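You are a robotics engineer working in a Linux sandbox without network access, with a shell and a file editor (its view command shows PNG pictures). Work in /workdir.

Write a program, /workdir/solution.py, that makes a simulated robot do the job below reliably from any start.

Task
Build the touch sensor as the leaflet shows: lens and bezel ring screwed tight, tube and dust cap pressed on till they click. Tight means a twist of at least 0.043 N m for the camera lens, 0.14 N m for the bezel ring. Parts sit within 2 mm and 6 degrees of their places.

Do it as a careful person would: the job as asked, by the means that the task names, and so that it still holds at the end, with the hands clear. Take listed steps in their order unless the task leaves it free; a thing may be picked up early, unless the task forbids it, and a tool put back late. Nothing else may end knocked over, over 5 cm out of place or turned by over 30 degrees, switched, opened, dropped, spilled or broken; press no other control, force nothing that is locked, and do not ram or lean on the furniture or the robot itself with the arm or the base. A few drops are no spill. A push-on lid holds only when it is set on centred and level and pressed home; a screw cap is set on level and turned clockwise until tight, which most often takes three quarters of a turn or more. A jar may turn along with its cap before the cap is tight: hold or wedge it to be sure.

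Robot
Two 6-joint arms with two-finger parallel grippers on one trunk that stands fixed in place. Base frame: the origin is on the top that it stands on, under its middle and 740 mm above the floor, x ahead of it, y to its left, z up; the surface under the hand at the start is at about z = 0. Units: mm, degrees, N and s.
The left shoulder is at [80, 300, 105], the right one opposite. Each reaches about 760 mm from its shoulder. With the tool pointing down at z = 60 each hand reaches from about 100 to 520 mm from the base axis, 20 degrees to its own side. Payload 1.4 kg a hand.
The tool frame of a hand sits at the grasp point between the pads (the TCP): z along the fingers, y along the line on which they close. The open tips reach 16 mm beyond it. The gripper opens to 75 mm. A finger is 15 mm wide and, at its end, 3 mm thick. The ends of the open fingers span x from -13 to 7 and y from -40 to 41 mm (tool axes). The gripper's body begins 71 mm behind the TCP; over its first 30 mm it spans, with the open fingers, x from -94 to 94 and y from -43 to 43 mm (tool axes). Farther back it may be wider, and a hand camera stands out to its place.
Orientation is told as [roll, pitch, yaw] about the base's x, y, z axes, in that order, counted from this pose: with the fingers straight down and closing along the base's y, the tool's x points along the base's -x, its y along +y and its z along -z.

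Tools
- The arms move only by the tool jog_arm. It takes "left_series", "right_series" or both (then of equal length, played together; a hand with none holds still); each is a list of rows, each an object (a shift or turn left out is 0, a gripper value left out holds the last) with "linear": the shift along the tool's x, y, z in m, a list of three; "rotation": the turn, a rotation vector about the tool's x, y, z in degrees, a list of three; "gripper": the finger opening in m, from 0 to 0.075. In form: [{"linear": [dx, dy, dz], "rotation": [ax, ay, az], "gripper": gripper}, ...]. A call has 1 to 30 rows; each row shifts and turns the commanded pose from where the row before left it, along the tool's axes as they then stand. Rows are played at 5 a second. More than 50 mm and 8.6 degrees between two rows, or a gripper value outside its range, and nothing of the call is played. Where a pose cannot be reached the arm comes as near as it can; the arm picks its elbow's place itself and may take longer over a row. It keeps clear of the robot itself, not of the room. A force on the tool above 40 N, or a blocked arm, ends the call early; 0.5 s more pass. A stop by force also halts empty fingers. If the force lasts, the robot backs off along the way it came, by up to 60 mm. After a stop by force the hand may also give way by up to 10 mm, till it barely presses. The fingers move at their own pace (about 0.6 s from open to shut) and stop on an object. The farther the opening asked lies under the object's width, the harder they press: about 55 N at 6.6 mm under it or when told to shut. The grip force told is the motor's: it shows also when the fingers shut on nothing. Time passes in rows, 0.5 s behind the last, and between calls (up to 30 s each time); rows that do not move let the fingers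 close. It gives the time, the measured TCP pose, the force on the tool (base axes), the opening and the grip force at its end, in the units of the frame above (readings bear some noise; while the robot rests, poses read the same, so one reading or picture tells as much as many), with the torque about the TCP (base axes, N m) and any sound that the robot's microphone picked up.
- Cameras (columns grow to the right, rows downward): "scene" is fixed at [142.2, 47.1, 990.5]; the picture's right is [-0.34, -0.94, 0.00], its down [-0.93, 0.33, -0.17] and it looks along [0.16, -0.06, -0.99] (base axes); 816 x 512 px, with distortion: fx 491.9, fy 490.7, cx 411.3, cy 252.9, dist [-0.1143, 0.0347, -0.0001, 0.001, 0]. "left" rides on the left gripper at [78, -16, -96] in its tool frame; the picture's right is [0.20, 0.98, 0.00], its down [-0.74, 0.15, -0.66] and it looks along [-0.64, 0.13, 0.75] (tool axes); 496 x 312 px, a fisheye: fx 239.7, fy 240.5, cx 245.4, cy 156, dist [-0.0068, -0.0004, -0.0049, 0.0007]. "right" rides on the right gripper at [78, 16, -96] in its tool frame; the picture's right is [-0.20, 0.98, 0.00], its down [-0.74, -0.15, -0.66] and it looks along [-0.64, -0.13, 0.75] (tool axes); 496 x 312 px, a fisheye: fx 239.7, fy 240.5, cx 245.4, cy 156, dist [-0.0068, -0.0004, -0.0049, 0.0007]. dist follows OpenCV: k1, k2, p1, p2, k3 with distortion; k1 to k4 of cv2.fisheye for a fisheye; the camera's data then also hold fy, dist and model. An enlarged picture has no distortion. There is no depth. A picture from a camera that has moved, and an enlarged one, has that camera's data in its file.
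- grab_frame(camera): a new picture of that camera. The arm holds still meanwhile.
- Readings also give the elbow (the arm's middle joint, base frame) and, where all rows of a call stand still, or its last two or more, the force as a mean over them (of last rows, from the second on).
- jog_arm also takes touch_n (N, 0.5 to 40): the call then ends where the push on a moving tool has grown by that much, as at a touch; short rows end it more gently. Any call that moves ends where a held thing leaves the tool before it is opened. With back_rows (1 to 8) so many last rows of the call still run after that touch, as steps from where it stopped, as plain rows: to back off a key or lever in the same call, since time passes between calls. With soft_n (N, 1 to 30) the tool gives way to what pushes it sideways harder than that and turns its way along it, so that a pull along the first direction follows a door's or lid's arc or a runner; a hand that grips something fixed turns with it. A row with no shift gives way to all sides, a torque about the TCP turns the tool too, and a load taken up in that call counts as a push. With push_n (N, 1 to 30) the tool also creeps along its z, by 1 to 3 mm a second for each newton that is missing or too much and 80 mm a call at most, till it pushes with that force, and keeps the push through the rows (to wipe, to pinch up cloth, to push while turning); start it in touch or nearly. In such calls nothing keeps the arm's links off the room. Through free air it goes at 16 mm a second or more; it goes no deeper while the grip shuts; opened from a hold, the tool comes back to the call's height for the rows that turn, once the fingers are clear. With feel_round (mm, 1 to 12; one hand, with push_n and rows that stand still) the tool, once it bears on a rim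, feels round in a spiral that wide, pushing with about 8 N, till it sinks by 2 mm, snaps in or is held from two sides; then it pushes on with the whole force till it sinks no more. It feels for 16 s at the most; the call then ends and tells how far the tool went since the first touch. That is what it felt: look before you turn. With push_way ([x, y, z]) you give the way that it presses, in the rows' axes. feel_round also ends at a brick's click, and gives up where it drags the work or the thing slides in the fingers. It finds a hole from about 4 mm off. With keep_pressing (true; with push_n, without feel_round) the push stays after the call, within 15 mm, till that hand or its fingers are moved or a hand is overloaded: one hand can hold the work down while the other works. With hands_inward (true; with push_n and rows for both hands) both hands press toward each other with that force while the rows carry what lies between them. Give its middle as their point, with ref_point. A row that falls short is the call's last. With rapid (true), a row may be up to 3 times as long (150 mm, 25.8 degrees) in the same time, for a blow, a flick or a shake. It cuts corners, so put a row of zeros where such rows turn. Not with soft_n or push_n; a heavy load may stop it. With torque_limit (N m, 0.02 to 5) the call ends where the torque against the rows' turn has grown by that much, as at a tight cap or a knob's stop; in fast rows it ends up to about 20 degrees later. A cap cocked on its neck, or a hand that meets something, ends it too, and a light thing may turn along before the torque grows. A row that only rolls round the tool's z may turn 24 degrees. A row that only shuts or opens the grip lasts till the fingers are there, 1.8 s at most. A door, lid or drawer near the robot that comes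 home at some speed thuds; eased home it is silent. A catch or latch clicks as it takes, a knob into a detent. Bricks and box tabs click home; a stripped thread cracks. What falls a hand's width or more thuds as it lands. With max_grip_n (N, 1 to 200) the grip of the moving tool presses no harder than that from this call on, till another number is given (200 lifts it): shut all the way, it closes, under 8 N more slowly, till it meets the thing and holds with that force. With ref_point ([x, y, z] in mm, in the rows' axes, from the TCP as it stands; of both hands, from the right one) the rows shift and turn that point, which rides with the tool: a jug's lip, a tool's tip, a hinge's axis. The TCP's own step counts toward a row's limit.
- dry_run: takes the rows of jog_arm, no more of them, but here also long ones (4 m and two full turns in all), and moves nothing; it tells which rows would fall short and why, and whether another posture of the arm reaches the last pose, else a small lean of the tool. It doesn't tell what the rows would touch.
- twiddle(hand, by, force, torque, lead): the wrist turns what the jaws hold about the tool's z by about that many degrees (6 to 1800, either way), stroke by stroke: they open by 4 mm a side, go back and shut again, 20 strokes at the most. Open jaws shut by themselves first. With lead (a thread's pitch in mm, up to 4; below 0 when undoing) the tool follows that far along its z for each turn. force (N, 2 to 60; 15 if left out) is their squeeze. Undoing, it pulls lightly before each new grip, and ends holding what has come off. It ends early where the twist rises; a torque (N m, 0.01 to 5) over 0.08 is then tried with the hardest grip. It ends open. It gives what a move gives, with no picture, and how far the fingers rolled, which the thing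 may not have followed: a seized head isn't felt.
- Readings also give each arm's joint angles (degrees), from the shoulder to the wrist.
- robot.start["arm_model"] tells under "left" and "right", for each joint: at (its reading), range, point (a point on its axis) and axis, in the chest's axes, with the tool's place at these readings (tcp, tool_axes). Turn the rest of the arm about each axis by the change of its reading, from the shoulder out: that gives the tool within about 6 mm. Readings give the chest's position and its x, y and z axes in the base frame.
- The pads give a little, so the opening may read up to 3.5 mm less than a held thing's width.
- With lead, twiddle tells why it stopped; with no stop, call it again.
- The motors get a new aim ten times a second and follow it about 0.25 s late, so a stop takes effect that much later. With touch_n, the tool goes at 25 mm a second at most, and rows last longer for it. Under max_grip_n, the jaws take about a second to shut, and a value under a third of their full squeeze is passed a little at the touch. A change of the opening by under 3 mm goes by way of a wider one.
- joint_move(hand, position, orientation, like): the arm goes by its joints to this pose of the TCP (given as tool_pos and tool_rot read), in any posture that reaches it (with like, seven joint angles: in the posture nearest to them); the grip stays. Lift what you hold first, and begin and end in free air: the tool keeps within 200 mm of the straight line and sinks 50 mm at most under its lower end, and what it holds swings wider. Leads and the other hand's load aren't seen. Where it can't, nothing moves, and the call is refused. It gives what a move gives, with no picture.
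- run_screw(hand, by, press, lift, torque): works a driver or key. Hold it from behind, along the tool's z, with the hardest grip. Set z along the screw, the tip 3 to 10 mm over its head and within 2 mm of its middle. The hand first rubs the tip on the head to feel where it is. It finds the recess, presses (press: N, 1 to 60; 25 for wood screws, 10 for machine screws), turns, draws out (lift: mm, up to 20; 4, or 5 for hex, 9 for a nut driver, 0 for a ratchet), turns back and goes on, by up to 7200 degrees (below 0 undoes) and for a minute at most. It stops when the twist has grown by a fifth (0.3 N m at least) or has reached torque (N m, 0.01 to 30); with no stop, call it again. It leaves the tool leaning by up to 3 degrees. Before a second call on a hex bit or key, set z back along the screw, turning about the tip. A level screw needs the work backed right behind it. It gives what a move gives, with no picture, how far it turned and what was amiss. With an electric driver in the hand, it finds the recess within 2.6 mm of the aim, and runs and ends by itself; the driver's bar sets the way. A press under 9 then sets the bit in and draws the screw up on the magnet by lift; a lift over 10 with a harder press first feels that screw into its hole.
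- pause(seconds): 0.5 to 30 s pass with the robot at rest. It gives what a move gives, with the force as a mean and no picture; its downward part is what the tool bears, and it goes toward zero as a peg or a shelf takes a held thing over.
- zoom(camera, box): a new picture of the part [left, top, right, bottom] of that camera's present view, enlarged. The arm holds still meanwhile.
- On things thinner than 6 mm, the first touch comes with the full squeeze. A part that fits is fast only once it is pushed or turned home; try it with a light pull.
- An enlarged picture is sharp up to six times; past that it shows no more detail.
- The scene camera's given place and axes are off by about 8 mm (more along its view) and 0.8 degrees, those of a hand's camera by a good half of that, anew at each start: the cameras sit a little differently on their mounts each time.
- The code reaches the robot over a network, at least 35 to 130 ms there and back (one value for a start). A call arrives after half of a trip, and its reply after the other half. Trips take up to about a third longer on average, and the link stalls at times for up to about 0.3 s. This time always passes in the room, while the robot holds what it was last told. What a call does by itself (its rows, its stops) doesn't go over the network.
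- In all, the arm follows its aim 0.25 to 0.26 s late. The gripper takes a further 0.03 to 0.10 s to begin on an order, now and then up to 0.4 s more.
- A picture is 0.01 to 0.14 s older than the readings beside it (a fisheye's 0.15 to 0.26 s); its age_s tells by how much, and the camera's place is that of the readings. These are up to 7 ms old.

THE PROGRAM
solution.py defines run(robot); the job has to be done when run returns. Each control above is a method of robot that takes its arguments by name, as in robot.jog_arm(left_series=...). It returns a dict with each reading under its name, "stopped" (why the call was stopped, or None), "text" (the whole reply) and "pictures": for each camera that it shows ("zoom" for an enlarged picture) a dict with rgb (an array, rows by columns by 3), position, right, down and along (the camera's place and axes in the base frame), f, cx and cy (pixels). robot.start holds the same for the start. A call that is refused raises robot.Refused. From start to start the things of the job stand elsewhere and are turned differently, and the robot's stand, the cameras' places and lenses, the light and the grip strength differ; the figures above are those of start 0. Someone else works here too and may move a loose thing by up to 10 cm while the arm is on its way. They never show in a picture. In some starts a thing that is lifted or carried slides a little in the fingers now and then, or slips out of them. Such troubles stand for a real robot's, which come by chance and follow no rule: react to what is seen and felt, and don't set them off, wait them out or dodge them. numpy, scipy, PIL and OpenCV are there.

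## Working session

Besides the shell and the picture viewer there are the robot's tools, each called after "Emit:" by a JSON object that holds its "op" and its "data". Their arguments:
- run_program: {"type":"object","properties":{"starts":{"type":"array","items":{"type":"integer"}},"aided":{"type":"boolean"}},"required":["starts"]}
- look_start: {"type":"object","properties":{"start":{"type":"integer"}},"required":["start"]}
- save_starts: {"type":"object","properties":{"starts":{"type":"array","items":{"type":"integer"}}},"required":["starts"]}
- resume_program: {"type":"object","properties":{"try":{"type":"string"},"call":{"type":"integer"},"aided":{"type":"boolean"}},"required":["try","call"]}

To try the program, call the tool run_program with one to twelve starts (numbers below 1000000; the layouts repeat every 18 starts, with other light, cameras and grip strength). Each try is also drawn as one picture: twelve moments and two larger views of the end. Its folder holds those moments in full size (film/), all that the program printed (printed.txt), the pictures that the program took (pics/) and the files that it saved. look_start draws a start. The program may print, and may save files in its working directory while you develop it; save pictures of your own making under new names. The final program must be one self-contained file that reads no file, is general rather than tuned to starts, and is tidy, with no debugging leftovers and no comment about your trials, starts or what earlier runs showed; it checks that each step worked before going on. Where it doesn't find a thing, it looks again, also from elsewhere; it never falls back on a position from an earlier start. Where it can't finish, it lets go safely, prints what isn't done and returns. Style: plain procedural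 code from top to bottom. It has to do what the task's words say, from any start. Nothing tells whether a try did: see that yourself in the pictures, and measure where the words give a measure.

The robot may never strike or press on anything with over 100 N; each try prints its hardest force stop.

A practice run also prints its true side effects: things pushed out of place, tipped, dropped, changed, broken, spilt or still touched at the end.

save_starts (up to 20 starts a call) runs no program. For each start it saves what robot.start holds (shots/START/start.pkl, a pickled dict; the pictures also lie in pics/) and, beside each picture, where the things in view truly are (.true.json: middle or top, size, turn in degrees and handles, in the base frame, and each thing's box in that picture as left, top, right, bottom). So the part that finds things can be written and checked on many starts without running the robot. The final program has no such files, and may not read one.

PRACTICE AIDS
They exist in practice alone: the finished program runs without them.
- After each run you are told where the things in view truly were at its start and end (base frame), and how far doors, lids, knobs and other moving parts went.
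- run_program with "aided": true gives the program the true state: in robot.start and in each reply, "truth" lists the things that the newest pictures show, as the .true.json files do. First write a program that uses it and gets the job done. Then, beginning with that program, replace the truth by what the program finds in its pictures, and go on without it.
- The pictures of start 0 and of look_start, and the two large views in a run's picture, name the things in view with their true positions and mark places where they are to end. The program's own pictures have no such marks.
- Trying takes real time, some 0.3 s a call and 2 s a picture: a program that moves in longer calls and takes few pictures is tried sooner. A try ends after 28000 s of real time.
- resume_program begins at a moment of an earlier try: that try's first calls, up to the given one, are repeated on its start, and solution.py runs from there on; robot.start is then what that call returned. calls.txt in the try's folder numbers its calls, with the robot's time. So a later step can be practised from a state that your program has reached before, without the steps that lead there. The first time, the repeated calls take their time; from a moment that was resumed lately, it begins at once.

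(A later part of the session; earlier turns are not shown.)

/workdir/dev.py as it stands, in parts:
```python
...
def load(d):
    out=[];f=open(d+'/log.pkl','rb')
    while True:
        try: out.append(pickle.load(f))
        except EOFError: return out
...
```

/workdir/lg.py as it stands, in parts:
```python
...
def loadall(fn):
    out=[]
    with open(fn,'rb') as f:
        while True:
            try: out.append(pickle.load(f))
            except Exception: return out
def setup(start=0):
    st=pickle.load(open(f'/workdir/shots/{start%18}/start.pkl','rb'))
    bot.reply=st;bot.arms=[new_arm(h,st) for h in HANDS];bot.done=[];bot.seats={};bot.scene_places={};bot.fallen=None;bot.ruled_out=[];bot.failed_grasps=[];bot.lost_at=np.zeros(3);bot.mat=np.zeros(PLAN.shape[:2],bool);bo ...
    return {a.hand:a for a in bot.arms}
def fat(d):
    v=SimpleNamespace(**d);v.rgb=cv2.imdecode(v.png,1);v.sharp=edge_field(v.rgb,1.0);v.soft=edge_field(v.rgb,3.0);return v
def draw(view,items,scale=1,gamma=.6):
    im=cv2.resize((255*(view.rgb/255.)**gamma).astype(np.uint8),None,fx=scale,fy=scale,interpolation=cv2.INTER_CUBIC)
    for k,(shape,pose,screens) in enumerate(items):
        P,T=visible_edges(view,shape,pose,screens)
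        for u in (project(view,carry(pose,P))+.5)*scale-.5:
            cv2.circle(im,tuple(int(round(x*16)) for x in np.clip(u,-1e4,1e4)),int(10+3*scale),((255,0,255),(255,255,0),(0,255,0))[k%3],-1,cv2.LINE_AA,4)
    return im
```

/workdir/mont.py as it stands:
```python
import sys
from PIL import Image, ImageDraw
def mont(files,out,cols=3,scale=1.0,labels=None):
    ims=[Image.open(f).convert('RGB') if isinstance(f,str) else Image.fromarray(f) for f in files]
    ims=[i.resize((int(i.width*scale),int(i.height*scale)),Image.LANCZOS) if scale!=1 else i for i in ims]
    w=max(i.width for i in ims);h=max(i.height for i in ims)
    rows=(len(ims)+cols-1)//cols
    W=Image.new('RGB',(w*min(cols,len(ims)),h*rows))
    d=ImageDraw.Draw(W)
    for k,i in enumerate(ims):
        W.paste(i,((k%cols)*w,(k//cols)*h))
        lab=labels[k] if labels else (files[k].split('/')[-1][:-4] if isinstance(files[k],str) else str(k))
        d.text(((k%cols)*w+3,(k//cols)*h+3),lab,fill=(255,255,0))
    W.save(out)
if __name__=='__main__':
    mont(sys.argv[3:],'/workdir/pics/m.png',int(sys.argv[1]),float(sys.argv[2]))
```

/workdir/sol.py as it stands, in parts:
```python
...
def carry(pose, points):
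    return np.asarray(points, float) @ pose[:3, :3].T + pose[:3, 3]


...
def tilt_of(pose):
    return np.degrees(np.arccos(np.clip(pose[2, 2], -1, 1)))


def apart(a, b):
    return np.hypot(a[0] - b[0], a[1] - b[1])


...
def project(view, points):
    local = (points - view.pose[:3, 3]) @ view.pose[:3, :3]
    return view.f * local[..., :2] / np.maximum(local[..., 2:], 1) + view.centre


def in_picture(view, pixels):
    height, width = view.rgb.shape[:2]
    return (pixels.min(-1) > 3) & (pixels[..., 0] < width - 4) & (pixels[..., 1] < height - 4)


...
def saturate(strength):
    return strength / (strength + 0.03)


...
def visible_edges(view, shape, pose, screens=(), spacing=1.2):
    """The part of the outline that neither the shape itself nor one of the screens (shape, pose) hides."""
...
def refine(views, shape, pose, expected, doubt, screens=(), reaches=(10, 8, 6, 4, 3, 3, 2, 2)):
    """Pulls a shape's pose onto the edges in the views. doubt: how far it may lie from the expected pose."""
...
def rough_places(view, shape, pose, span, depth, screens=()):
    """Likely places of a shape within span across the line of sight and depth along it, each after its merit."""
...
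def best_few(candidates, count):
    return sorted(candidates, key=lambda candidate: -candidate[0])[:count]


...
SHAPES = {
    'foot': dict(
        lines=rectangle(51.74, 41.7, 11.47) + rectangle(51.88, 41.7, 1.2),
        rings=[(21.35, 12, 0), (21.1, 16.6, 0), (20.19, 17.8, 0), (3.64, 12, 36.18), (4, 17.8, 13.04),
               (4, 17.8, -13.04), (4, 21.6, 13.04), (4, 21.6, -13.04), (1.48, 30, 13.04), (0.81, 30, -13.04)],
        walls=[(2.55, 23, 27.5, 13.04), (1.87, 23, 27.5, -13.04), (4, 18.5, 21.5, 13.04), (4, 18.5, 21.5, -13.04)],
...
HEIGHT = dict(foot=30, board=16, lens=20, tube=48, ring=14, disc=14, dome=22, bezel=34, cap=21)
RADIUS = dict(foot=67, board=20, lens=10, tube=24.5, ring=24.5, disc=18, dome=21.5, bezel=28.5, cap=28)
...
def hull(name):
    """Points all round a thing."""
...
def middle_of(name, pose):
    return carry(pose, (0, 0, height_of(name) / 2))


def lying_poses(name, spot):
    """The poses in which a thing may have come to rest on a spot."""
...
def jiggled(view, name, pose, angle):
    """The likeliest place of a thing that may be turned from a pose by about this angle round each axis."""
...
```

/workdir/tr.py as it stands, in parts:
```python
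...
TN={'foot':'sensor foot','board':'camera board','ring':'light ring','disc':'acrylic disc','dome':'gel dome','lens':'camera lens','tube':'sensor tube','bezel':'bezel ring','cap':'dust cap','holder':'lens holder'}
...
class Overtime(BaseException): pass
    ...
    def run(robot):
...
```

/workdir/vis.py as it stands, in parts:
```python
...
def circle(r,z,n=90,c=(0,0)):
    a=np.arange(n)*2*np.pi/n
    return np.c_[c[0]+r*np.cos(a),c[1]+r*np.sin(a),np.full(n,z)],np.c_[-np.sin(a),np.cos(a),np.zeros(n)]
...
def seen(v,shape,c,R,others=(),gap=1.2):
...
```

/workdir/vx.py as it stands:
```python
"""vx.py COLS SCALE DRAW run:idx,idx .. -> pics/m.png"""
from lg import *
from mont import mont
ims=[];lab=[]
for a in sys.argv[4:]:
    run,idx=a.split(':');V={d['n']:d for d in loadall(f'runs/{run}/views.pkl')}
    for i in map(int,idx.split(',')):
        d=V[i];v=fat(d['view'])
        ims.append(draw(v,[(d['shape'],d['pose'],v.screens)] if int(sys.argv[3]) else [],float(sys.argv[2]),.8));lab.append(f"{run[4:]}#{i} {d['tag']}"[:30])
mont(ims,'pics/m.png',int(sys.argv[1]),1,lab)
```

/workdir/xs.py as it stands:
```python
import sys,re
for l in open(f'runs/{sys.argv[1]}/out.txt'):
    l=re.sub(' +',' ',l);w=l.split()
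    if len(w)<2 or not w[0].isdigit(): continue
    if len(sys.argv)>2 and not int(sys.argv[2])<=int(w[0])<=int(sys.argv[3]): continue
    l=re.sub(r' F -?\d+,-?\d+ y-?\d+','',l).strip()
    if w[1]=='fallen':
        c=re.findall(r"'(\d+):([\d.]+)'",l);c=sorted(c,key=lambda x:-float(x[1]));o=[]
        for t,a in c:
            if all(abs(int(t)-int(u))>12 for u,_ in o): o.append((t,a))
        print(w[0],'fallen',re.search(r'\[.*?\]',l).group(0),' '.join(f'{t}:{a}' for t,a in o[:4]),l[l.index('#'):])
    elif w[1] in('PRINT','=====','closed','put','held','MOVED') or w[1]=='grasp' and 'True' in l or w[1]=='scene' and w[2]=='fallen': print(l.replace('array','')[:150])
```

View /workdir/pics/m.png

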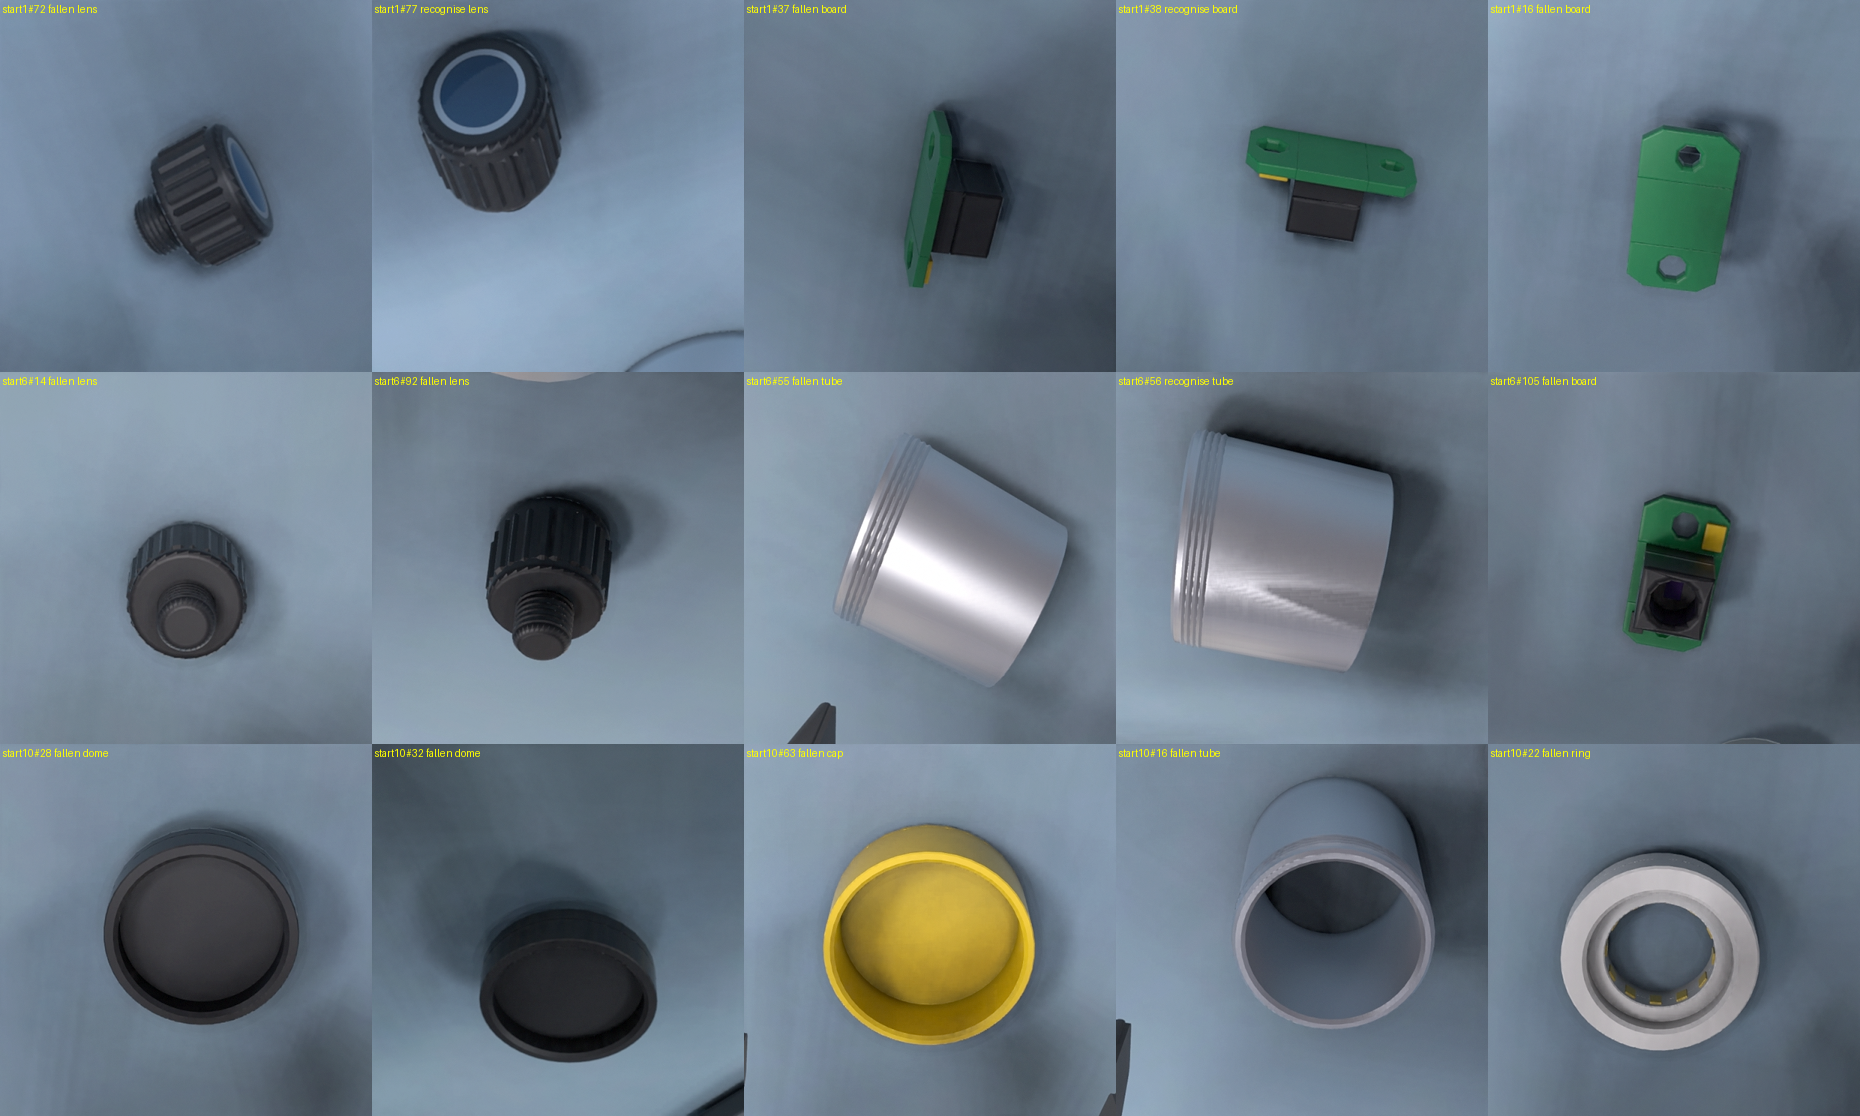

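```bash
cd /workdir
cat > t14.py <<'E'
# dataset of 'any way up' views
from lg import *
from tr import TN
D=[]
def add(run,idx,name=None):
    V={d['n']:d for d in loadall(f'runs/{run}/views.pkl')}
    for i in idx:
        d=V[i];nm=d['args'][1];v=d['view']
        if 'tool' not in v: continue
        vv=fat(v);h,w=vv.rgb.shape[:2]
        if d['args'][0]=='fallen': p=np.array(d['args'][2],float)
        else:
            ray=vv.pose[:3,:3]@np.r_[(np.array([w/2,h/2])-vv.centre)/vv.f,1];p=vv.pose[:3,3]+ray*(.45*HEIGHT[nm]-vv.pose[2,3])/ray[2];p[2]=0
            if d['args'][0]=='recognise' and d['args'][4]>.3: p=np.r_[middle_of(nm,d['pose'])[:2]+np.random.uniform(-4,4,2),0]
        T=d['truth'][TN[nm]];here=apart(T['centre'],p)<40
        D.append(dict(id=f'{run[2:3]}_{run[9:]}#{i}',name=nm,view=v,spot=p,tilt=T['tilt'] if here else None))
add('018_start1',[16,19,25,31,32,37,38,43,60,65,72,74,77,85,93])
add('018_start6',[14,22,23,49,50,51,52,55,56,88,92,96,100,105,110])
add('018_start10',[16,22,28,32,38,40,46,51,52,53,63])
add('018_start7',[11,15,70,71]);add('017_start4',[18]);add('016_start3',[14,19])
for run in('018_start0','018_start14'):
    V=loadall(f'runs/{run}/views.pkl');seen=set()
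    for d in V:
        if d['args'][0]=='recognise' and d['args'][2]==14 and d['args'][1]!='foot' and d['args'][1] not in seen and d['args'][4]>.35: seen.add(d['args'][1]);add(run,[d['n']])
pickle.dump(D,open('fallen.pkl','wb'));print(len(D))
E
python3 t14.py; cat > t15.py <<'E'
from lg import *
import time
from multiprocessing import Pool
cv2.setNumThreads(1)
setup(3)
def hyps(view,name,spot):
    guesses, found = lying_poses(name, spot), []
    for tilt in range(0, 181, 30):
        starts = [best for guess in guesses if abs(tilt_of(guess) - tilt) < 1
                  for best in best_few(rough_places(view, SHAPES[name], guess, 0.3*RADIUS[name]+7, 0, view.screens), 1)]
        if tilt%180:
          for angle, count in ((10, 3), (5, 2)):
            starts = [best for _, pose in best_few(starts, count) for best in jiggled(view, name, pose, angle)]
        else: starts=best_few(starts,2)
        for _, start in starts:
            found.append(refine([view], SHAPES[name], start, start, [10,10,4,6,6,6], view.screens))
    return found
def one(d):
    t=time.time();return hyps(fat(d['view']),d['name'],d['spot']),time.time()-t
D=pickle.load(open('fallen.pkl','rb'))
with Pool(2) as p: R=p.map(one,D,1)
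pickle.dump(R,open('hyps.pkl','wb'));print(np.round([r[1] for r in R]))
E
time OMP_NUM_THREADS=1 OPENBLAS_NUM_THREADS=1 python3 t15.py
```

```text
Traceback (most recent call last):
  File "/workdir/t14.py", line 17, in <module>
    add('018_start1',[16,19,25,31,32,37,38,43,60,65,72,74,77,85,93])
    ~~~^^^^^^^^^^^^^^^^^^^^^^^^^^^^^^^^^^^^^^^^^^^^^^^^^^^^^^^^^^^^^
  File "/workdir/t14.py", line 14, in add
    if d['args'][0]=='recognise' and d['args'][4]>.3: p=np.r_[middle_of(nm,d['pose'])[:2]+np.random.uniform(-4,4,2),0]
                                                              ~~~~~~~~~^^^^^^^^^^^^^^
  File "/workdir/sol.py", line 642, in middle_of
    return carry(pose, (0, 0, height_of(name) / 2))
                              ~~~~~~~~~^^^^^^
  File "/workdir/sol.py", line 628, in height_of
    return max([HEIGHT[name]] + [seat + HEIGHT[part] for part, seat in bot.seats.items() if name == 'foot'])
                                                                       ^^^^^^^^^
AttributeError: 'types.SimpleNamespace' object has no attribute 'seats'
Traceback (most recent call last):
  File "/workdir/t15.py", line 20, in <module>
    D=pickle.load(open('fallen.pkl','rb'))
                  ~~~~^^^^^^^^^^^^^^^^^^^
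FileNotFoundError: [Errno 2] No such file or directory: 'fallen.pkl'

real	0m0.350s
user	0m0.315s
sys	0m0.024s
```

```bash
cd /workdir && sed -i 's/^D=\[\]/D=[];setup(3)/' t14.py && python3 t14.py && time OMP_NUM_THREADS=1 OPENBLAS_NUM_THREADS=1 python3 t15.py; cat > t16.py <<'E'
from lg import *
setup(3)
D=pickle.load(open('fallen.pkl','rb'));R=pickle.load(open('hyps.pkl','rb'))
def explained(view,name,pose,spot):
    strength=saturate(np.sqrt(view.sharp[...,0]+view.sharp[...,2]))**4
    mid=spot+(0,0,HEIGHT[name]/2);rad=view.f*(np.hypot(RADIUS[name],HEIGHT[name]/2)+6)/np.linalg.norm(mid-view.pose[:3,3])
    near=cv2.circle(np.zeros(strength.shape,np.uint8),tuple(np.int_(project(view,mid)).tolist()),int(rad),1,-1)
    P=project(view,carry(pose,visible_edges(view,SHAPES[name],pose,view.screens,0.4)[0]));P=np.int_(P[in_picture(view,P)]+.5)
    m=np.zeros_like(near);m[P[:,1],P[:,0]]=1;m=cv2.dilate(m,cv2.getStructuringElement(cv2.MORPH_ELLIPSE,(7,7)))
    return (strength*m*near).sum()/(strength*near).sum()
for d,(H,_) in zip(D,R):
    v=fat(d['view']);o=[]
    for p,a in H:
        e=explained(v,d['name'],p,d['spot']);low=carry(p,hull(d['name']))[:,2].min();t=tilt_of(p)
        o.append((np.sqrt(a*e)/(1+(low/14)**2),t,a,e,low))
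    o.sort(reverse=True);k=[]
    for x in o:
        if all(abs(x[1]-y[1])>20 for y in k): k.append(x)
    ok='--' if d['tilt'] is None else 'ok' if abs(k[0][1]-d['tilt'])<12 else 'XX'
    print(f"{d['id']:9s} {d['name']:5s} {str(d['tilt']):4s} {ok}",' | '.join(f'{s:.2f} t{t:3.0f} a{a:.2f} e{e:.2f} z{l:2.0f}' for s,t,a,e,l in k[:3]))
E
python3 t16.py
```

```text
64
[13. 12. 11. 12. 12. 12. 13. 12. 11. 12.  6.  6.  7.  7.  7.  7. 10. 10. 10.  9. 11.  8. 10. 10.  8.  7.  8.  7. 13. 11.  9.  9.  9.  8.  8.  8.  8.  7.  8.  7.  9. 14.  7. 11.  9. 11. 12. 15. 12.
  7. 10. 11.  4.  8. 10.  9. 11.  6.  9.  9.  4.  9. 11.  9.]
8_1#16    board 180  ok 0.62 t179 a0.68 e0.61 z 2 | 0.46 t126 a0.46 e0.47 z-1 | 0.34 t 43 a0.25 e0.49 z 1
8_1#19    board 180  ok 0.56 t177 a0.52 e0.60 z 0 | 0.42 t138 a0.37 e0.48 z 1 | 0.38 t 21 a0.28 e0.56 z 3
8_1#25    board 180  XX 0.42 t149 a0.43 e0.44 z-3 | 0.36 t117 a0.37 e0.34 z 0 | 0.35 t 20 a0.26 e0.46 z-0
8_1#31    board 99   ok 0.35 t 90 a0.40 e0.41 z-6 | 0.34 t  2 a0.30 e0.39 z 1 | 0.24 t178 a0.37 e0.19 z-4
8_1#32    board 99   ok 0.59 t 99 a0.58 e0.62 z 1 | 0.39 t 74 a0.46 e0.39 z-4 | 0.39 t 45 a0.34 e0.45 z 0
8_1#37    board 99   ok 0.46 t 99 a0.44 e0.53 z-3 | 0.31 t 14 a0.27 e0.41 z-3 | 0.27 t151 a0.33 e0.25 z-3
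8_1#38    board 99   ok 0.60 t 99 a0.58 e0.62 z 1 | 0.38 t 74 a0.46 e0.39 z-5 | 0.36 t 36 a0.32 e0.47 z 4
8_1#43    board 99   ok 0.48 t 98 a0.45 e0.56 z 3 | 0.34 t  1 a0.30 e0.39 z 1 | 0.28 t153 a0.34 e0.27 z-4
8_1#60    board 99   ok 0.56 t 98 a0.56 e0.60 z 2 | 0.35 t 72 a0.43 e0.39 z-6 | 0.34 t 38 a0.30 e0.40 z 1
8_1#65    board 0    ok 0.65 t  2 a0.68 e0.65 z 2 | 0.45 t 24 a0.45 e0.45 z-0 | 0.33 t105 a0.43 e0.27 z-2
8_1#72    lens  90   ok 0.32 t 88 a0.35 e0.34 z 4 | 0.28 t  2 a0.27 e0.28 z-1 | 0.25 t 23 a0.35 e0.29 z 7
8_1#74    lens  90   ok 0.35 t 89 a0.40 e0.32 z-0 | 0.27 t  1 a0.25 e0.29 z-1 | 0.26 t179 a0.30 e0.23 z 0
8_1#77    lens  None -- 0.32 t 89 a0.40 e0.29 z-4 | 0.19 t 56 a0.24 e0.21 z-6 | 0.15 t  2 a0.20 e0.31 z-11
8_1#85    lens  90   ok 0.35 t 86 a0.36 e0.36 z 3 | 0.29 t 24 a0.34 e0.28 z 4 | 0.25 t  2 a0.26 e0.25 z-1
8_1#93    lens  90   ok 0.35 t 86 a0.36 e0.36 z 2 | 0.28 t 24 a0.33 e0.29 z 4 | 0.28 t  0 a0.27 e0.29 z-1
8_6#14    lens  180  ok 0.41 t178 a0.46 e0.38 z 2 | 0.33 t 10 a0.29 e0.43 z-3 | 0.28 t113 a0.30 e0.31 z-4
8_6#22    tube  90   ok 0.28 t 96 a0.32 e0.26 z 1 | 0.28 t 31 a0.20 e0.40 z 0 | 0.25 t149 a0.26 e0.24 z 1
8_6#23    tube  90   ok 0.39 t 90 a0.53 e0.30 z 2 | 0.23 t 35 a0.19 e0.38 z-6 | 0.18 t140 a0.34 e0.15 z-7
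8_6#49    tube  90   ok 0.32 t 94 a0.36 e0.29 z 1 | 0.28 t 31 a0.21 e0.40 z-2 | 0.21 t143 a0.25 e0.19 z-3
8_6#50    tube  None -- 0.09 t155 a0.11 e0.09 z 3 | 0.09 t  0 a0.10 e0.12 z 8 | 0.07 t180 a0.10 e0.11 z-9
8_6#51    tube  90   XX 0.20 t 29 a0.15 e0.31 z-3 | 0.17 t162 a0.17 e0.22 z-5 | 0.16 t 58 a0.14 e0.27 z-7
8_6#52    tube  None -- 0.22 t102 a0.18 e0.27 z-3 | 0.19 t 80 a0.25 e0.19 z-6 | 0.17 t147 a0.21 e0.15 z-3
8_6#55    tube  90   XX 0.29 t 29 a0.19 e0.48 z 3 | 0.26 t152 a0.23 e0.29 z 0 | 0.23 t 88 a0.28 e0.19 z 1
8_6#56    tube  90   ok 0.38 t 89 a0.51 e0.30 z 2 | 0.25 t 36 a0.19 e0.43 z-5 | 0.21 t140 a0.28 e0.16 z-1
8_6#88    lens  180  XX 0.39 t  1 a0.36 e0.43 z-0 | 0.34 t179 a0.37 e0.33 z 2 | 0.25 t 67 a0.24 e0.27 z-1
8_6#92    lens  180  XX 0.32 t 16 a0.34 e0.32 z-3 | 0.28 t144 a0.33 e0.24 z 2 | 0.25 t179 a0.35 e0.23 z 5
8_6#96    lens  180  XX 0.31 t 11 a0.34 e0.31 z-2 | 0.29 t 68 a0.27 e0.30 z 1 | 0.27 t142 a0.32 e0.25 z 3
8_6#100   lens  180  XX 0.40 t  2 a0.37 e0.43 z 0 | 0.34 t180 a0.36 e0.33 z 2 | 0.27 t 64 a0.24 e0.30 z 0
8_6#105   board 0    ok 0.63 t  2 a0.66 e0.61 z-1 | 0.38 t 25 a0.44 e0.40 z-4 | 0.29 t125 a0.43 e0.25 z-5
8_6#110   board 0    ok 0.58 t  1 a0.52 e0.65 z 1 | 0.36 t 94 a0.43 e0.34 z-4 | 0.27 t131 a0.40 e0.19 z-2
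8_10#16   tube  0    ok 0.42 t  0 a0.36 e0.68 z-6 | 0.41 t 60 a0.30 e0.58 z 1 | 0.28 t125 a0.27 e0.36 z-5
8_10#22   ring  0    ok 0.58 t  1 a0.63 e0.54 z-1 | 0.41 t179 a0.46 e0.40 z 4 | 0.26 t 35 a0.33 e0.37 z-8
8_10#28   dome  180  XX 0.40 t142 a0.38 e0.44 z-2 | 0.36 t 66 a0.35 e0.43 z-4 | 0.36 t118 a0.41 e0.47 z-7
8_10#32   dome  180  ok 0.47 t177 a0.51 e0.48 z 3 | 0.29 t 23 a0.27 e0.31 z 2 | 0.27 t 93 a0.22 e0.35 z 1
8_10#38   dome  180  ok 0.51 t179 a0.53 e0.50 z-0 | 0.38 t111 a0.40 e0.45 z-5 | 0.34 t 46 a0.32 e0.37 z-1
8_10#40   dome  180  XX 0.38 t129 a0.36 e0.42 z-2 | 0.32 t 67 a0.30 e0.36 z-2 | 0.31 t 30 a0.28 e0.35 z 2
8_10#46   dome  180  ok 0.50 t180 a0.51 e0.51 z-1 | 0.38 t110 a0.41 e0.44 z-5 | 0.32 t 45 a0.28 e0.37 z 1
8_10#51   dome  180  XX 0.27 t  1 a0.31 e0.25 z 1 | 0.22 t 72 a0.33 e0.34 z-10 | 0.17 t 25 a0.26 e0.19 z-8
8_10#52   dome  180  XX 0.28 t 68 a0.31 e0.26 z 0 | 0.27 t170 a0.28 e0.30 z 3 | 0.23 t117 a0.33 e0.19 z-4
8_10#53   dome  None -- 0.49 t 66 a0.61 e0.42 z-2 | 0.32 t117 a0.56 e0.34 z-9 | 0.20 t 32 a0.16 e0.27 z-3
8_10#63   cap   180  ok 0.63 t179 a0.64 e0.64 z-2 | 0.58 t  0 a0.65 e0.52 z 0 | 0.26 t 31 a0.35 e0.36 z-9
8_7#11    board 0    ok 0.48 t  1 a0.46 e0.51 z-1 | 0.31 t 47 a0.37 e0.41 z-7 | 0.23 t145 a0.40 e0.26 z-9
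8_7#15    board None -- 0.29 t 90 a0.84 e0.16 z-7 | 0.11 t112 a0.22 e0.07 z-4 | 0.10 t180 a0.17 e0.06 z-3
8_7#70    tube  0    XX 0.19 t 49 a0.29 e0.52 z-14 | 0.16 t  1 a0.20 e0.22 z-8 | 0.14 t180 a0.23 e0.15 z-7
8_7#71    tube  None -- 0.29 t117 a0.53 e0.24 z-6 | 0.18 t 40 a0.15 e0.31 z 6 | 0.14 t  0 a0.14 e0.23 z-8
7_4#18    board 25   ok 0.62 t 25 a0.67 e0.57 z 1 | 0.35 t  1 a0.29 e0.43 z-1 | 0.32 t166 a0.39 e0.34 z-5
6_3#14    board 180  ok 0.68 t179 a0.69 e0.67 z-1 | 0.48 t132 a0.46 e0.51 z-2 | 0.38 t 20 a0.34 e0.51 z 4
6_3#19    board 180  ok 0.51 t179 a0.57 e0.47 z-1 | 0.31 t 89 a0.36 e0.26 z 0 | 0.26 t156 a0.26 e0.27 z-2
8_0#13    board 0    ok 0.50 t  2 a0.44 e0.58 z 1 | 0.27 t106 a0.45 e0.25 z-7 | 0.24 t178 a0.26 e0.25 z-4
8_0#24    lens  0    ok 0.53 t  1 a0.57 e0.52 z 2 | 0.37 t 30 a0.43 e0.35 z 3 | 0.33 t177 a0.43 e0.28 z 3
8_0#44    tube  0    ok 0.64 t  0 a0.54 e0.76 z-1 | 0.50 t178 a0.48 e0.53 z-1 | 0.34 t 55 a0.25 e0.50 z 3
8_0#56    ring  0    ok 0.62 t  0 a0.65 e0.61 z-2 | 0.42 t180 a0.45 e0.44 z 3 | 0.31 t 35 a0.30 e0.39 z-5
8_0#67    disc  0    ok 0.67 t  2 a0.62 e0.72 z-0 | 0.47 t 29 a0.52 e0.46 z-2 | 0.23 t 52 a0.29 e0.45 z-10
8_0#78    dome  0    ok 0.57 t  0 a0.66 e0.55 z-3 | 0.28 t128 a0.35 e0.35 z-7 | 0.25 t178 a0.27 e0.30 z-5
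8_0#89    bezel 0    ok 0.57 t  0 a0.56 e0.58 z-1 | 0.31 t178 a0.31 e0.32 z-1 | 0.25 t 42 a0.27 e0.37 z-7
8_0#111   cap   0    ok 0.73 t  1 a0.66 e0.87 z-3 | 0.55 t179 a0.47 e0.76 z-4 | 0.33 t154 a0.25 e0.55 z-5
8_14#14   board 0    ok 0.62 t  1 a0.62 e0.62 z 1 | 0.43 t 24 a0.46 e0.42 z-1 | 0.37 t 64 a0.41 e0.43 z-5
8_14#27   lens  0    ok 0.56 t  1 a0.54 e0.57 z 0 | 0.36 t179 a0.43 e0.32 z 2 | 0.32 t 21 a0.35 e0.40 z-6
8_14#47   tube  0    ok 0.68 t  1 a0.59 e0.81 z 2 | 0.56 t179 a0.57 e0.55 z 1 | 0.35 t 47 a0.24 e0.51 z 1
8_14#58   ring  0    ok 0.61 t  1 a0.66 e0.58 z-2 | 0.43 t179 a0.47 e0.44 z 3 | 0.31 t 35 a0.32 e0.37 z-5
8_14#69   disc  0    ok 0.59 t  4 a0.54 e0.67 z-1 | 0.43 t 32 a0.49 e0.45 z-4 | 0.30 t 61 a0.34 e0.41 z-7
8_14#80   dome  0    ok 0.60 t  0 a0.66 e0.55 z-1 | 0.32 t128 a0.34 e0.35 z-4 | 0.24 t 33 a0.30 e0.34 z-8
8_14#91   bezel 0    ok 0.55 t  0 a0.54 e0.57 z-2 | 0.29 t179 a0.37 e0.35 z-7 | 0.23 t 40 a0.26 e0.32 z-7
8_14#113  cap   0    ok 0.73 t  0 a0.65 e0.84 z-1 | 0.58 t180 a0.48 e0.75 z-2 | 0.36 t151 a0.28 e0.55 z-4
real	5m2.293s
user	9m46.156s
sys	0m5.079s
```

```bash
cd /workdir && cat > t17.py <<'E'
from lg import *
from mont import mont
setup(3)
D={d['id']:d for d in pickle.load(open('fallen.pkl','rb'))};ims=[];lab=[]
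for i in sys.argv[1:]:
    d=D[i];v=fat(d['view']);n=d['name']
    G=[g for g in lying_poses(n,d['spot']) if abs(tilt_of(g)-d['tilt'])<12]
    S=best_few([s for g in G for s in rough_places(v,SHAPES[n],g,13,4,v.screens)],6)
    if d['tilt']%180: S=[b for _,p in S for b in jiggled(v,n,p,5)]
    p,a=max([refine([v],SHAPES[n],s,s,[10,10,4,3,3,8],v.screens) for _,s in S],key=lambda x:x[1])
    c=project(v,middle_of(n,p));r=int(1.45*v.f*RADIUS[n]/np.linalg.norm(p[:3,3]-v.pose[:3,3])*(1.25 if n in('lens','tube') else 1))
    k=240/r;im=draw(v,[(SHAPES[n],p,v.screens)],k,.55);im=cv2.getRectSubPix(im,(480,480),tuple(c*k));ims.append(im);lab.append(f'{i} {a:.2f} t{tilt_of(p):.0f} z{carry(p,hull(n))[:,2].min():.0f}')
mont(ims,'pics/m.png',4,1,lab)
E
python3 t17.py 8_6#14 8_6#92 8_1#72 8_1#77 8_10#28 8_10#32 8_6#55 8_6#56
```

```text
Traceback (most recent call last):
  File "/workdir/t17.py", line 7, in <module>
    G=[g for g in lying_poses(n,d['spot']) if abs(tilt_of(g)-d['tilt'])<12]
                                                  ~~~~~~~~~~^~~~~~~~~~
TypeError: unsupported operand type(s) for -: 'float' and 'NoneType'
```

View /workdir/pics/m.png

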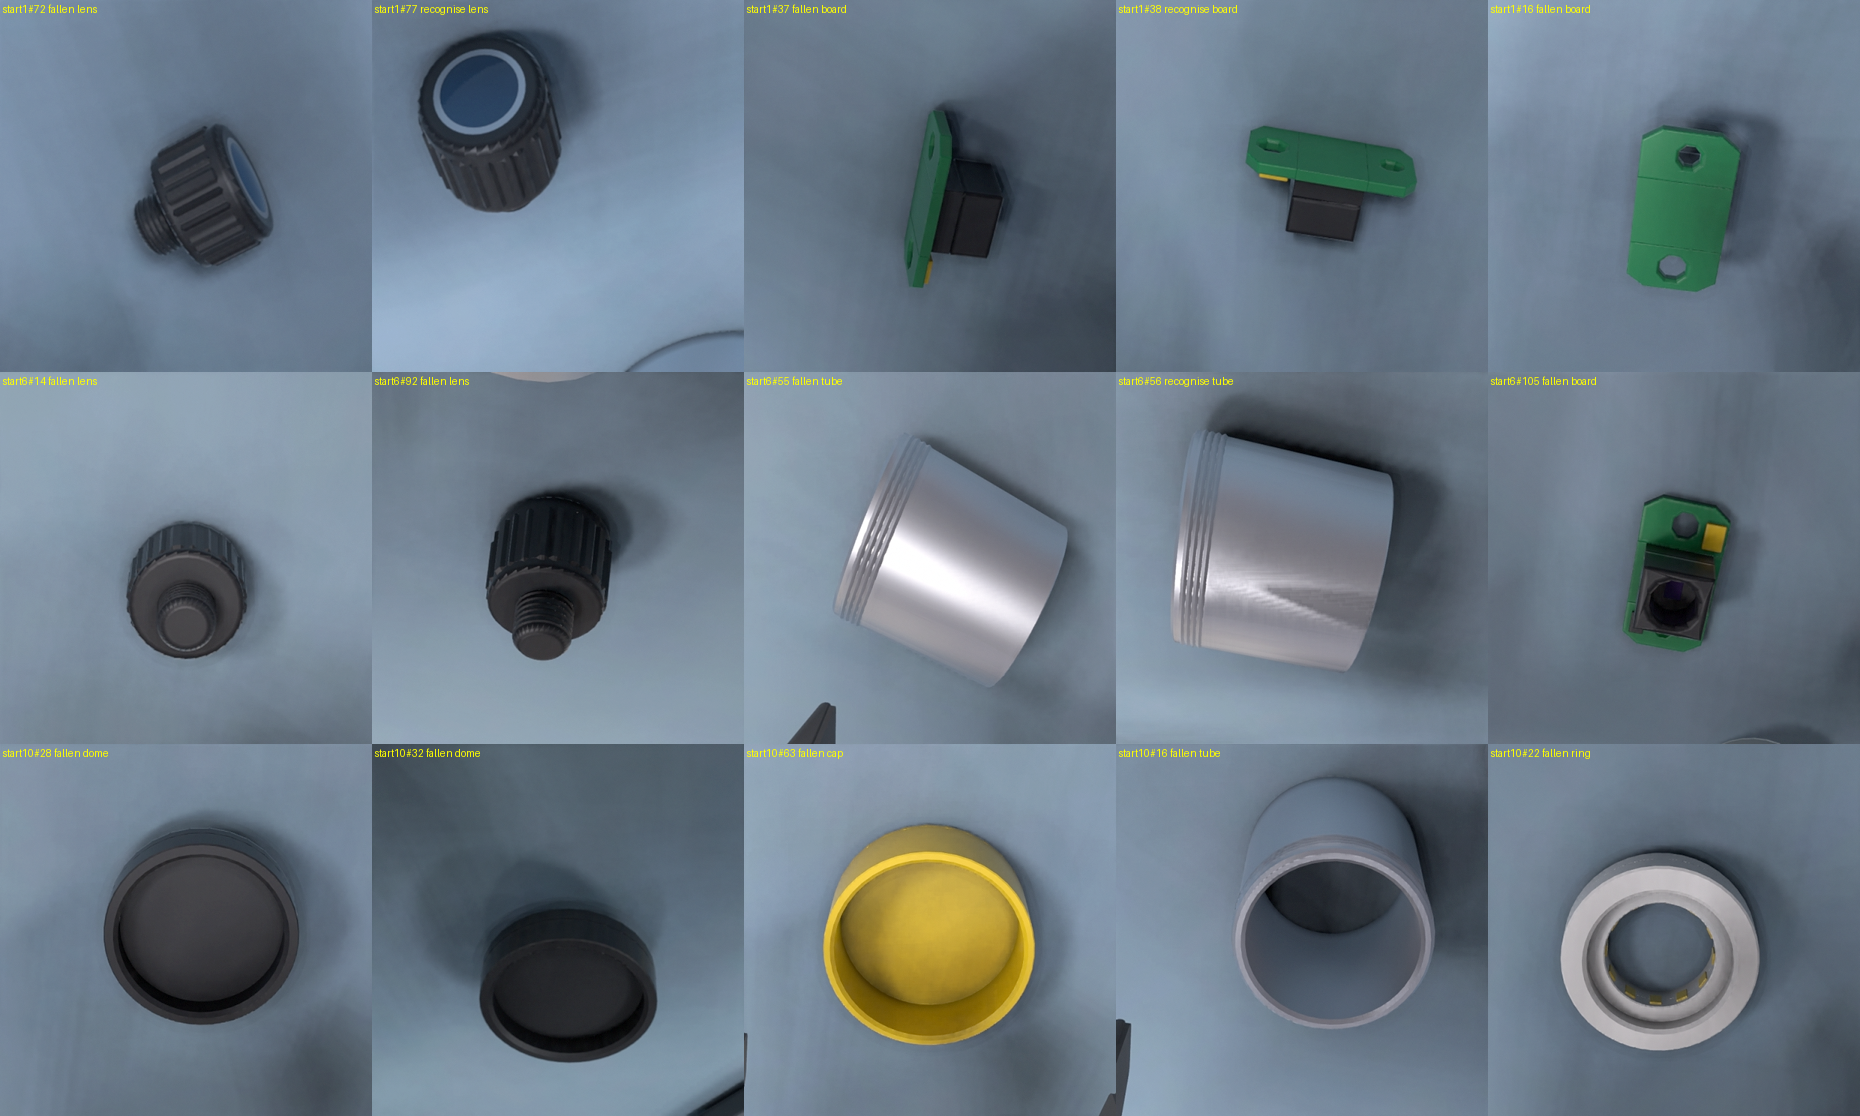

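```bash
cd /workdir && python3 - <<'E'
import pickle
D=pickle.load(open('fallen.pkl','rb'))
for d in D:
    if d['id']=='8_1#77': d['tilt']=90
pickle.dump(D,open('fallen.pkl','wb'))
E
sed -i 's/480,480/400,400/;s/k=240/k=200/' t17.py; python3 t17.py 8_6#14 8_6#92 8_1#72 8_1#77 8_10#28 8_10#32 8_6#55 8_6#56 && echo ok
```

```text
ok
```

View /workdir/pics/m.png

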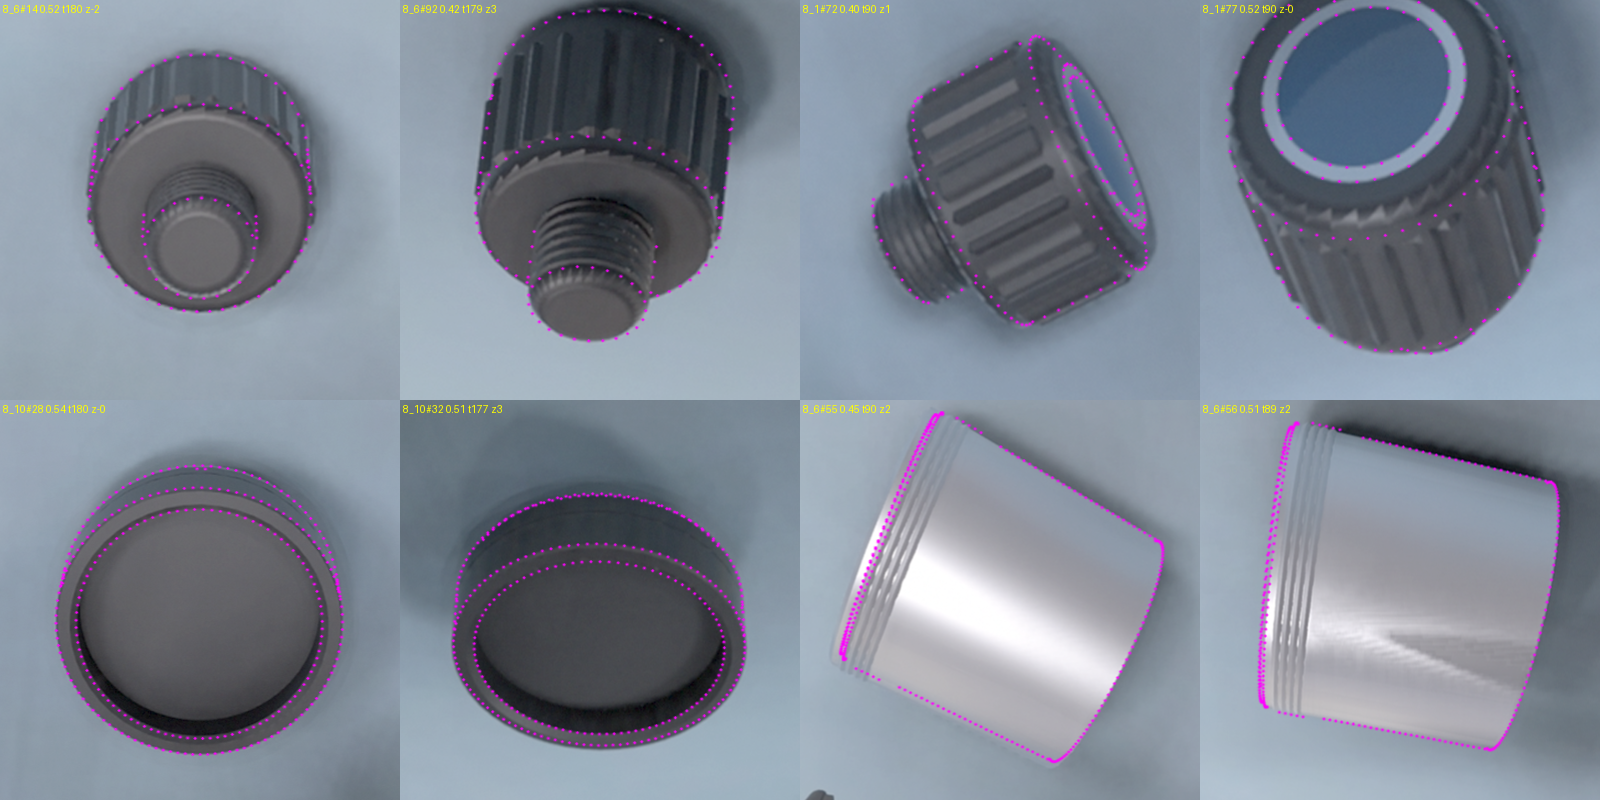

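```bash
cd /workdir && cat > ot.py <<'E'
import sys,re
skip=sys.argv[4].split(',') if len(sys.argv)>4 else []
for l in open(f'runs/{sys.argv[1]}/out.txt'):
    l=re.sub(r'\[ ','[',re.sub(' +',' ',l));w=l.split()
    if len(w)>1 and w[0].isdigit() and int(sys.argv[2])<=int(w[0])<=int(sys.argv[3]) and w[1] not in skip: print(re.sub(r' F -?\d+,-?\d+','',l).strip()[:210])
E
python3 ot.py 018_start5 75 90; echo; python3 ot.py 018_start5 545 690 settled,held | cut -c1-130 | head -48; echo;  python3 ot.py 018_start7 150 183 settled,held
```

```text
82 recognise board 14 [-12.7 -5.2 0.1 -1.2 0.9 4.6] 0.65 #13 | 201,247 z0 y125 t0 y18
82 mark board [1.5 0. ] | 201,247 z0 y125 t0 y18
85 NOTE jog_arm ["left hand out of reach, approached as far as the arm can: row 3 (row 3: the arm would meet the robot's body; short by 3.0 mm and 0.0 degrees)"] | 201,247 z0 y125 t0 y18
85 PRINT board: a move fell short | 201,247 z0 y125 t0 y18
86 NOTE jog_arm ["left hand out of reach, approached as far as the arm can: row 1 (row 1: the arm would meet the robot's body; short by 4.0 mm and 1.0 degrees)"] | 201,247 z0 y125 t0 y18
86 PRINT board: a move fell short | 201,247 z0 y125 t0 y18
90 foot spot [232.2 -32.7] 0 [232. -36.] 3.14 83.09 | 201,247 z0 y125 t0 y18

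546 recognise foot 14 [-6.1 -0.9 1.4 -0. -0.2 -1. ] 0.53 #66 | rel 6.7,-2.2 z79 y63 t0 y18
546 mark foot [1.5 -0.5] | rel 6.7,-2.2 z79 y63 t0 y18
549 gauge [0.7 -0.3 62.1] [0. -0.8 0.2 -0.2 -0.2 -0.1] 0.55 #68 | rel 0.0,0.0 z63 y62 t0 y18
556 gauge [-0.3 -1.4 62.8] [0.9 0.5 -0.2 -0.3 0. 0.4] 0.55 #70 | rel -0.6,-1.9 z63 y62 t0 y18
571 sunk [-0.2 -0.1 57.6] 5 | rel -1.0,0.3 z58 y62 t0 y18
574 pressed 2 [-0.9 -0.7 57.6] [1.3, -1.3, 5.7] None | rel -1.0,0.3 z58 y62 t0 y18
576 pressed 4 [-0.5 -0.6 57.4] [-0.3, -0.8, 5.1] None | rel -1.0,0.3 z58 y62 t0 y18
581 gauge [-0.2 -0.7 63.7] [0. 0.2 0.4 0.1 0. -0. ] 0.54 #72 | rel -0.3,-1.0 z64 y62 t1 y18
583 gauge [-0.2 -0.8 64.2] [-0.8 0.4 -0.6 0.4 0.1 -0.2] 0.54 #74 | rel -0.3,-1.0 z64 y62 t1 y18
586 sunk [-0. -1. 63.4] 1 | rel -0.3,-1.0 z64 y62 t1 y18
589 pressed 2 [-0. -1.7 60.8] [-0.2, -0.1, 0.6] None | rel -0.6,-1.9 z62 y62 t0 y18
592 pressed 4 [0.5 -1.4 57.8] [1.3, -2.9, 6.3] None | rel -0.3,-1.0 z59 y62 t0 y18
597 gauge [0.1 -2.7 67.1] [0. -0.1 0.3 -0.1 -0. -0.1] 0.53 #76 | rel 0.3,-2.2 z67 y62 t0 y18
603 gauge [0. -1.5 65. ] [0.5 -0.1 -0.4 -0.3 -0.1 0.2] 0.53 #78 | rel -0.6,-1.9 z65 y61 t0 y18
610 sunk [0.1 -0.5 57.7] 6 | rel -0.3,-1.0 z58 y61 t1 y18
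613 pressed 2 [0.3 -1.2 57.7] [1.2, -2.9, 6.3] None | rel -0.3,-1.0 z59 y61 t0 y18
616 pressed 4 [0.4 -1.2 57.3] [0.8, -1.3, 7.0] None | rel -0.3,-1.0 z58 y61 t0 y18
621 gauge [-0.5 2. 61.4] [0.2 -0.7 1.2 0.2 0.3 0.2] 0.55 #80 | rel -0.6,1.3 z62 y61 t0 y18
626 gauge [-0.2 -1. 63.6] [-0.6 0.8 -1.6 0.1 -0.1 -0.3] 0.54 #82 | rel -0.3,-1.0 z64 y62 t1 y18
631 gauge [-0.3 0.5 62.4] [0.2 -0.6 0.2 -0.1 -0.1 0. ] 0.57 #84 | rel -1.0,0.3 z62 y62 t0 y18
636 sunk [-0. 0.5 59.7] 3 | rel -1.0,0.3 z60 y62 t0 y18
638 pressed 2 [-0.5 0.5 58. ] [2.5, -3.4, 5.9] None | rel -1.0,0.3 z59 y62 t0 y18
641 pressed 4 [-0.2 0.5 57.6] [0.2, -2.0, 7.1] None | rel -1.0,0.3 z58 y62 t0 y18
646 gauge [-0.1 -0.7 64.3] [1.1 0.9 0.2 -0. 0.1 0.1] 0.54 #86 | rel -0.3,-1.0 z65 y61 t0 y18
650 gauge [0.8 0.3 64. ] [-0.3 -0.4 0. -0. -0.1 -0. ] 0.54 #88 | rel 0.0,0.0 z64 y61 t0 y18
656 sunk [0.6 1.1 58. ] 5 | rel 0.3,1.0 z59 y61 t1 y18
659 pressed 2 [0.7 0.6 57.9] [0.0, -1.9, 5.7] None | rel 0.3,1.0 z59 y61 t0 y18
662 pressed 4 [0.7 0.6 57.6] [1.5, -0.6, 7.1] None | rel 0.3,1.0 z59 y61 t0 y18
666 gauge [0.6 -1.5 64.2] [-1.3 -1. 0.2 -0.3 -0.1 -0.1] 0.54 #90 | rel 0.6,-1.3 z64 y62 t0 y18
671 gauge [-2.5 -1. 63.2] [0.6 0.4 -0.1 -0.2 0.1 0.1] 0.55 #92 | rel -2.5,-1.3 z64 y61 t0 y18
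678 sunk [-2.4 -0.3 59.1] 4 | rel -2.2,-0.3 z60 y61 t0 y18
681 pressed 2 [-2. -0.6 59.2] [2.2, -3.8, 6.1] None | rel -3.2,-0.0 z60 y61 t0 y18
684 pressed 4 [-2.1 -0.6 58.9] [1.9, -2.1, 8.1] None | rel -3.2,-0.0 z60 y61 t0 y18
687 PRINT ring: the ring does not go on | rel -2.9,0.9 z62 y61 t0 y18
687 set aside ring [208. 68.] 1.84 | rel -2.9,0.9 z62 y61 t0 y18

150 recognise foot 14 [1.5 0.9 7.6 -0.2 -2.3 0.3] 0.56 #22 | rel -0.2,5.0 z39 y178 t2 y178
150 mark foot [1.5 0. ] | rel -0.2,5.0 z39 y178 t2 y178
153 gauge [-1.4 -0.4 38. ] [-0.9 -0.1 -0.5 0.7 0.4 0.8] 0.48 #24 | rel -1.0,-1.0 z35 y178 t4 y178
157 gauge [-0.1 -1.5 33.9] [0.5 0.3 0.6 0.1 0.1 -0.1] 0.48 #26 | rel 1.1,-2.0 z31 y179 t4 y178
164 sunk [-0.2 -1.2 33.5] 1 | rel 2.1,-1.9 z31 y179 t3 y178
167 pressed 2 [-2.1 1. 31.1] [-0.6, 0.3, 0.4] None | rel 0.0,0.0 z29 y179 t4 y178
170 pressed 4 [-1.6 1.2 23.9] [-2.0, -2.5, 1.4] None | rel 1.0,0.0 z22 y179 t4 y178
173 pressed 2 [-0.2 -0. 23.7] [1.9, 0.6, 4.4] None | rel 1.0,0.0 z22 y179 t3 y178
177 recognise foot 12 [1.8 -0.7 -0.6 0.8 0.5 -1. ] 0.52 #27 | rel 1.0,0.0 z22 y179 t0 y178
177 mark foot [1.5 -0.5] | rel 1.0,0.0 z22 y179 t0 y178
177 inspect board [1. -0. 2.8] 1.70 0.63 #28 | rel 1.0,0.0 z22 y179 t0 y178
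183 recognise foot 12 [-1. 2.5 -3. 0.1 -0.6 0.6] 0.49 #29 | rel 1.0,0.0 z22 y179 t0 y178
183 mark foot [1.5 -0.5] | rel 1.0,0.0 z22 y179 t0 y178
183 inspect board [0.9 0.8 2.9] 0.32 0.45 #30 | rel 1.0,0.0 z22 y179 t0 y178
183 PRINT board: the board does not sit right | rel 1.0,0.0 z22 y179 t0 y178
```

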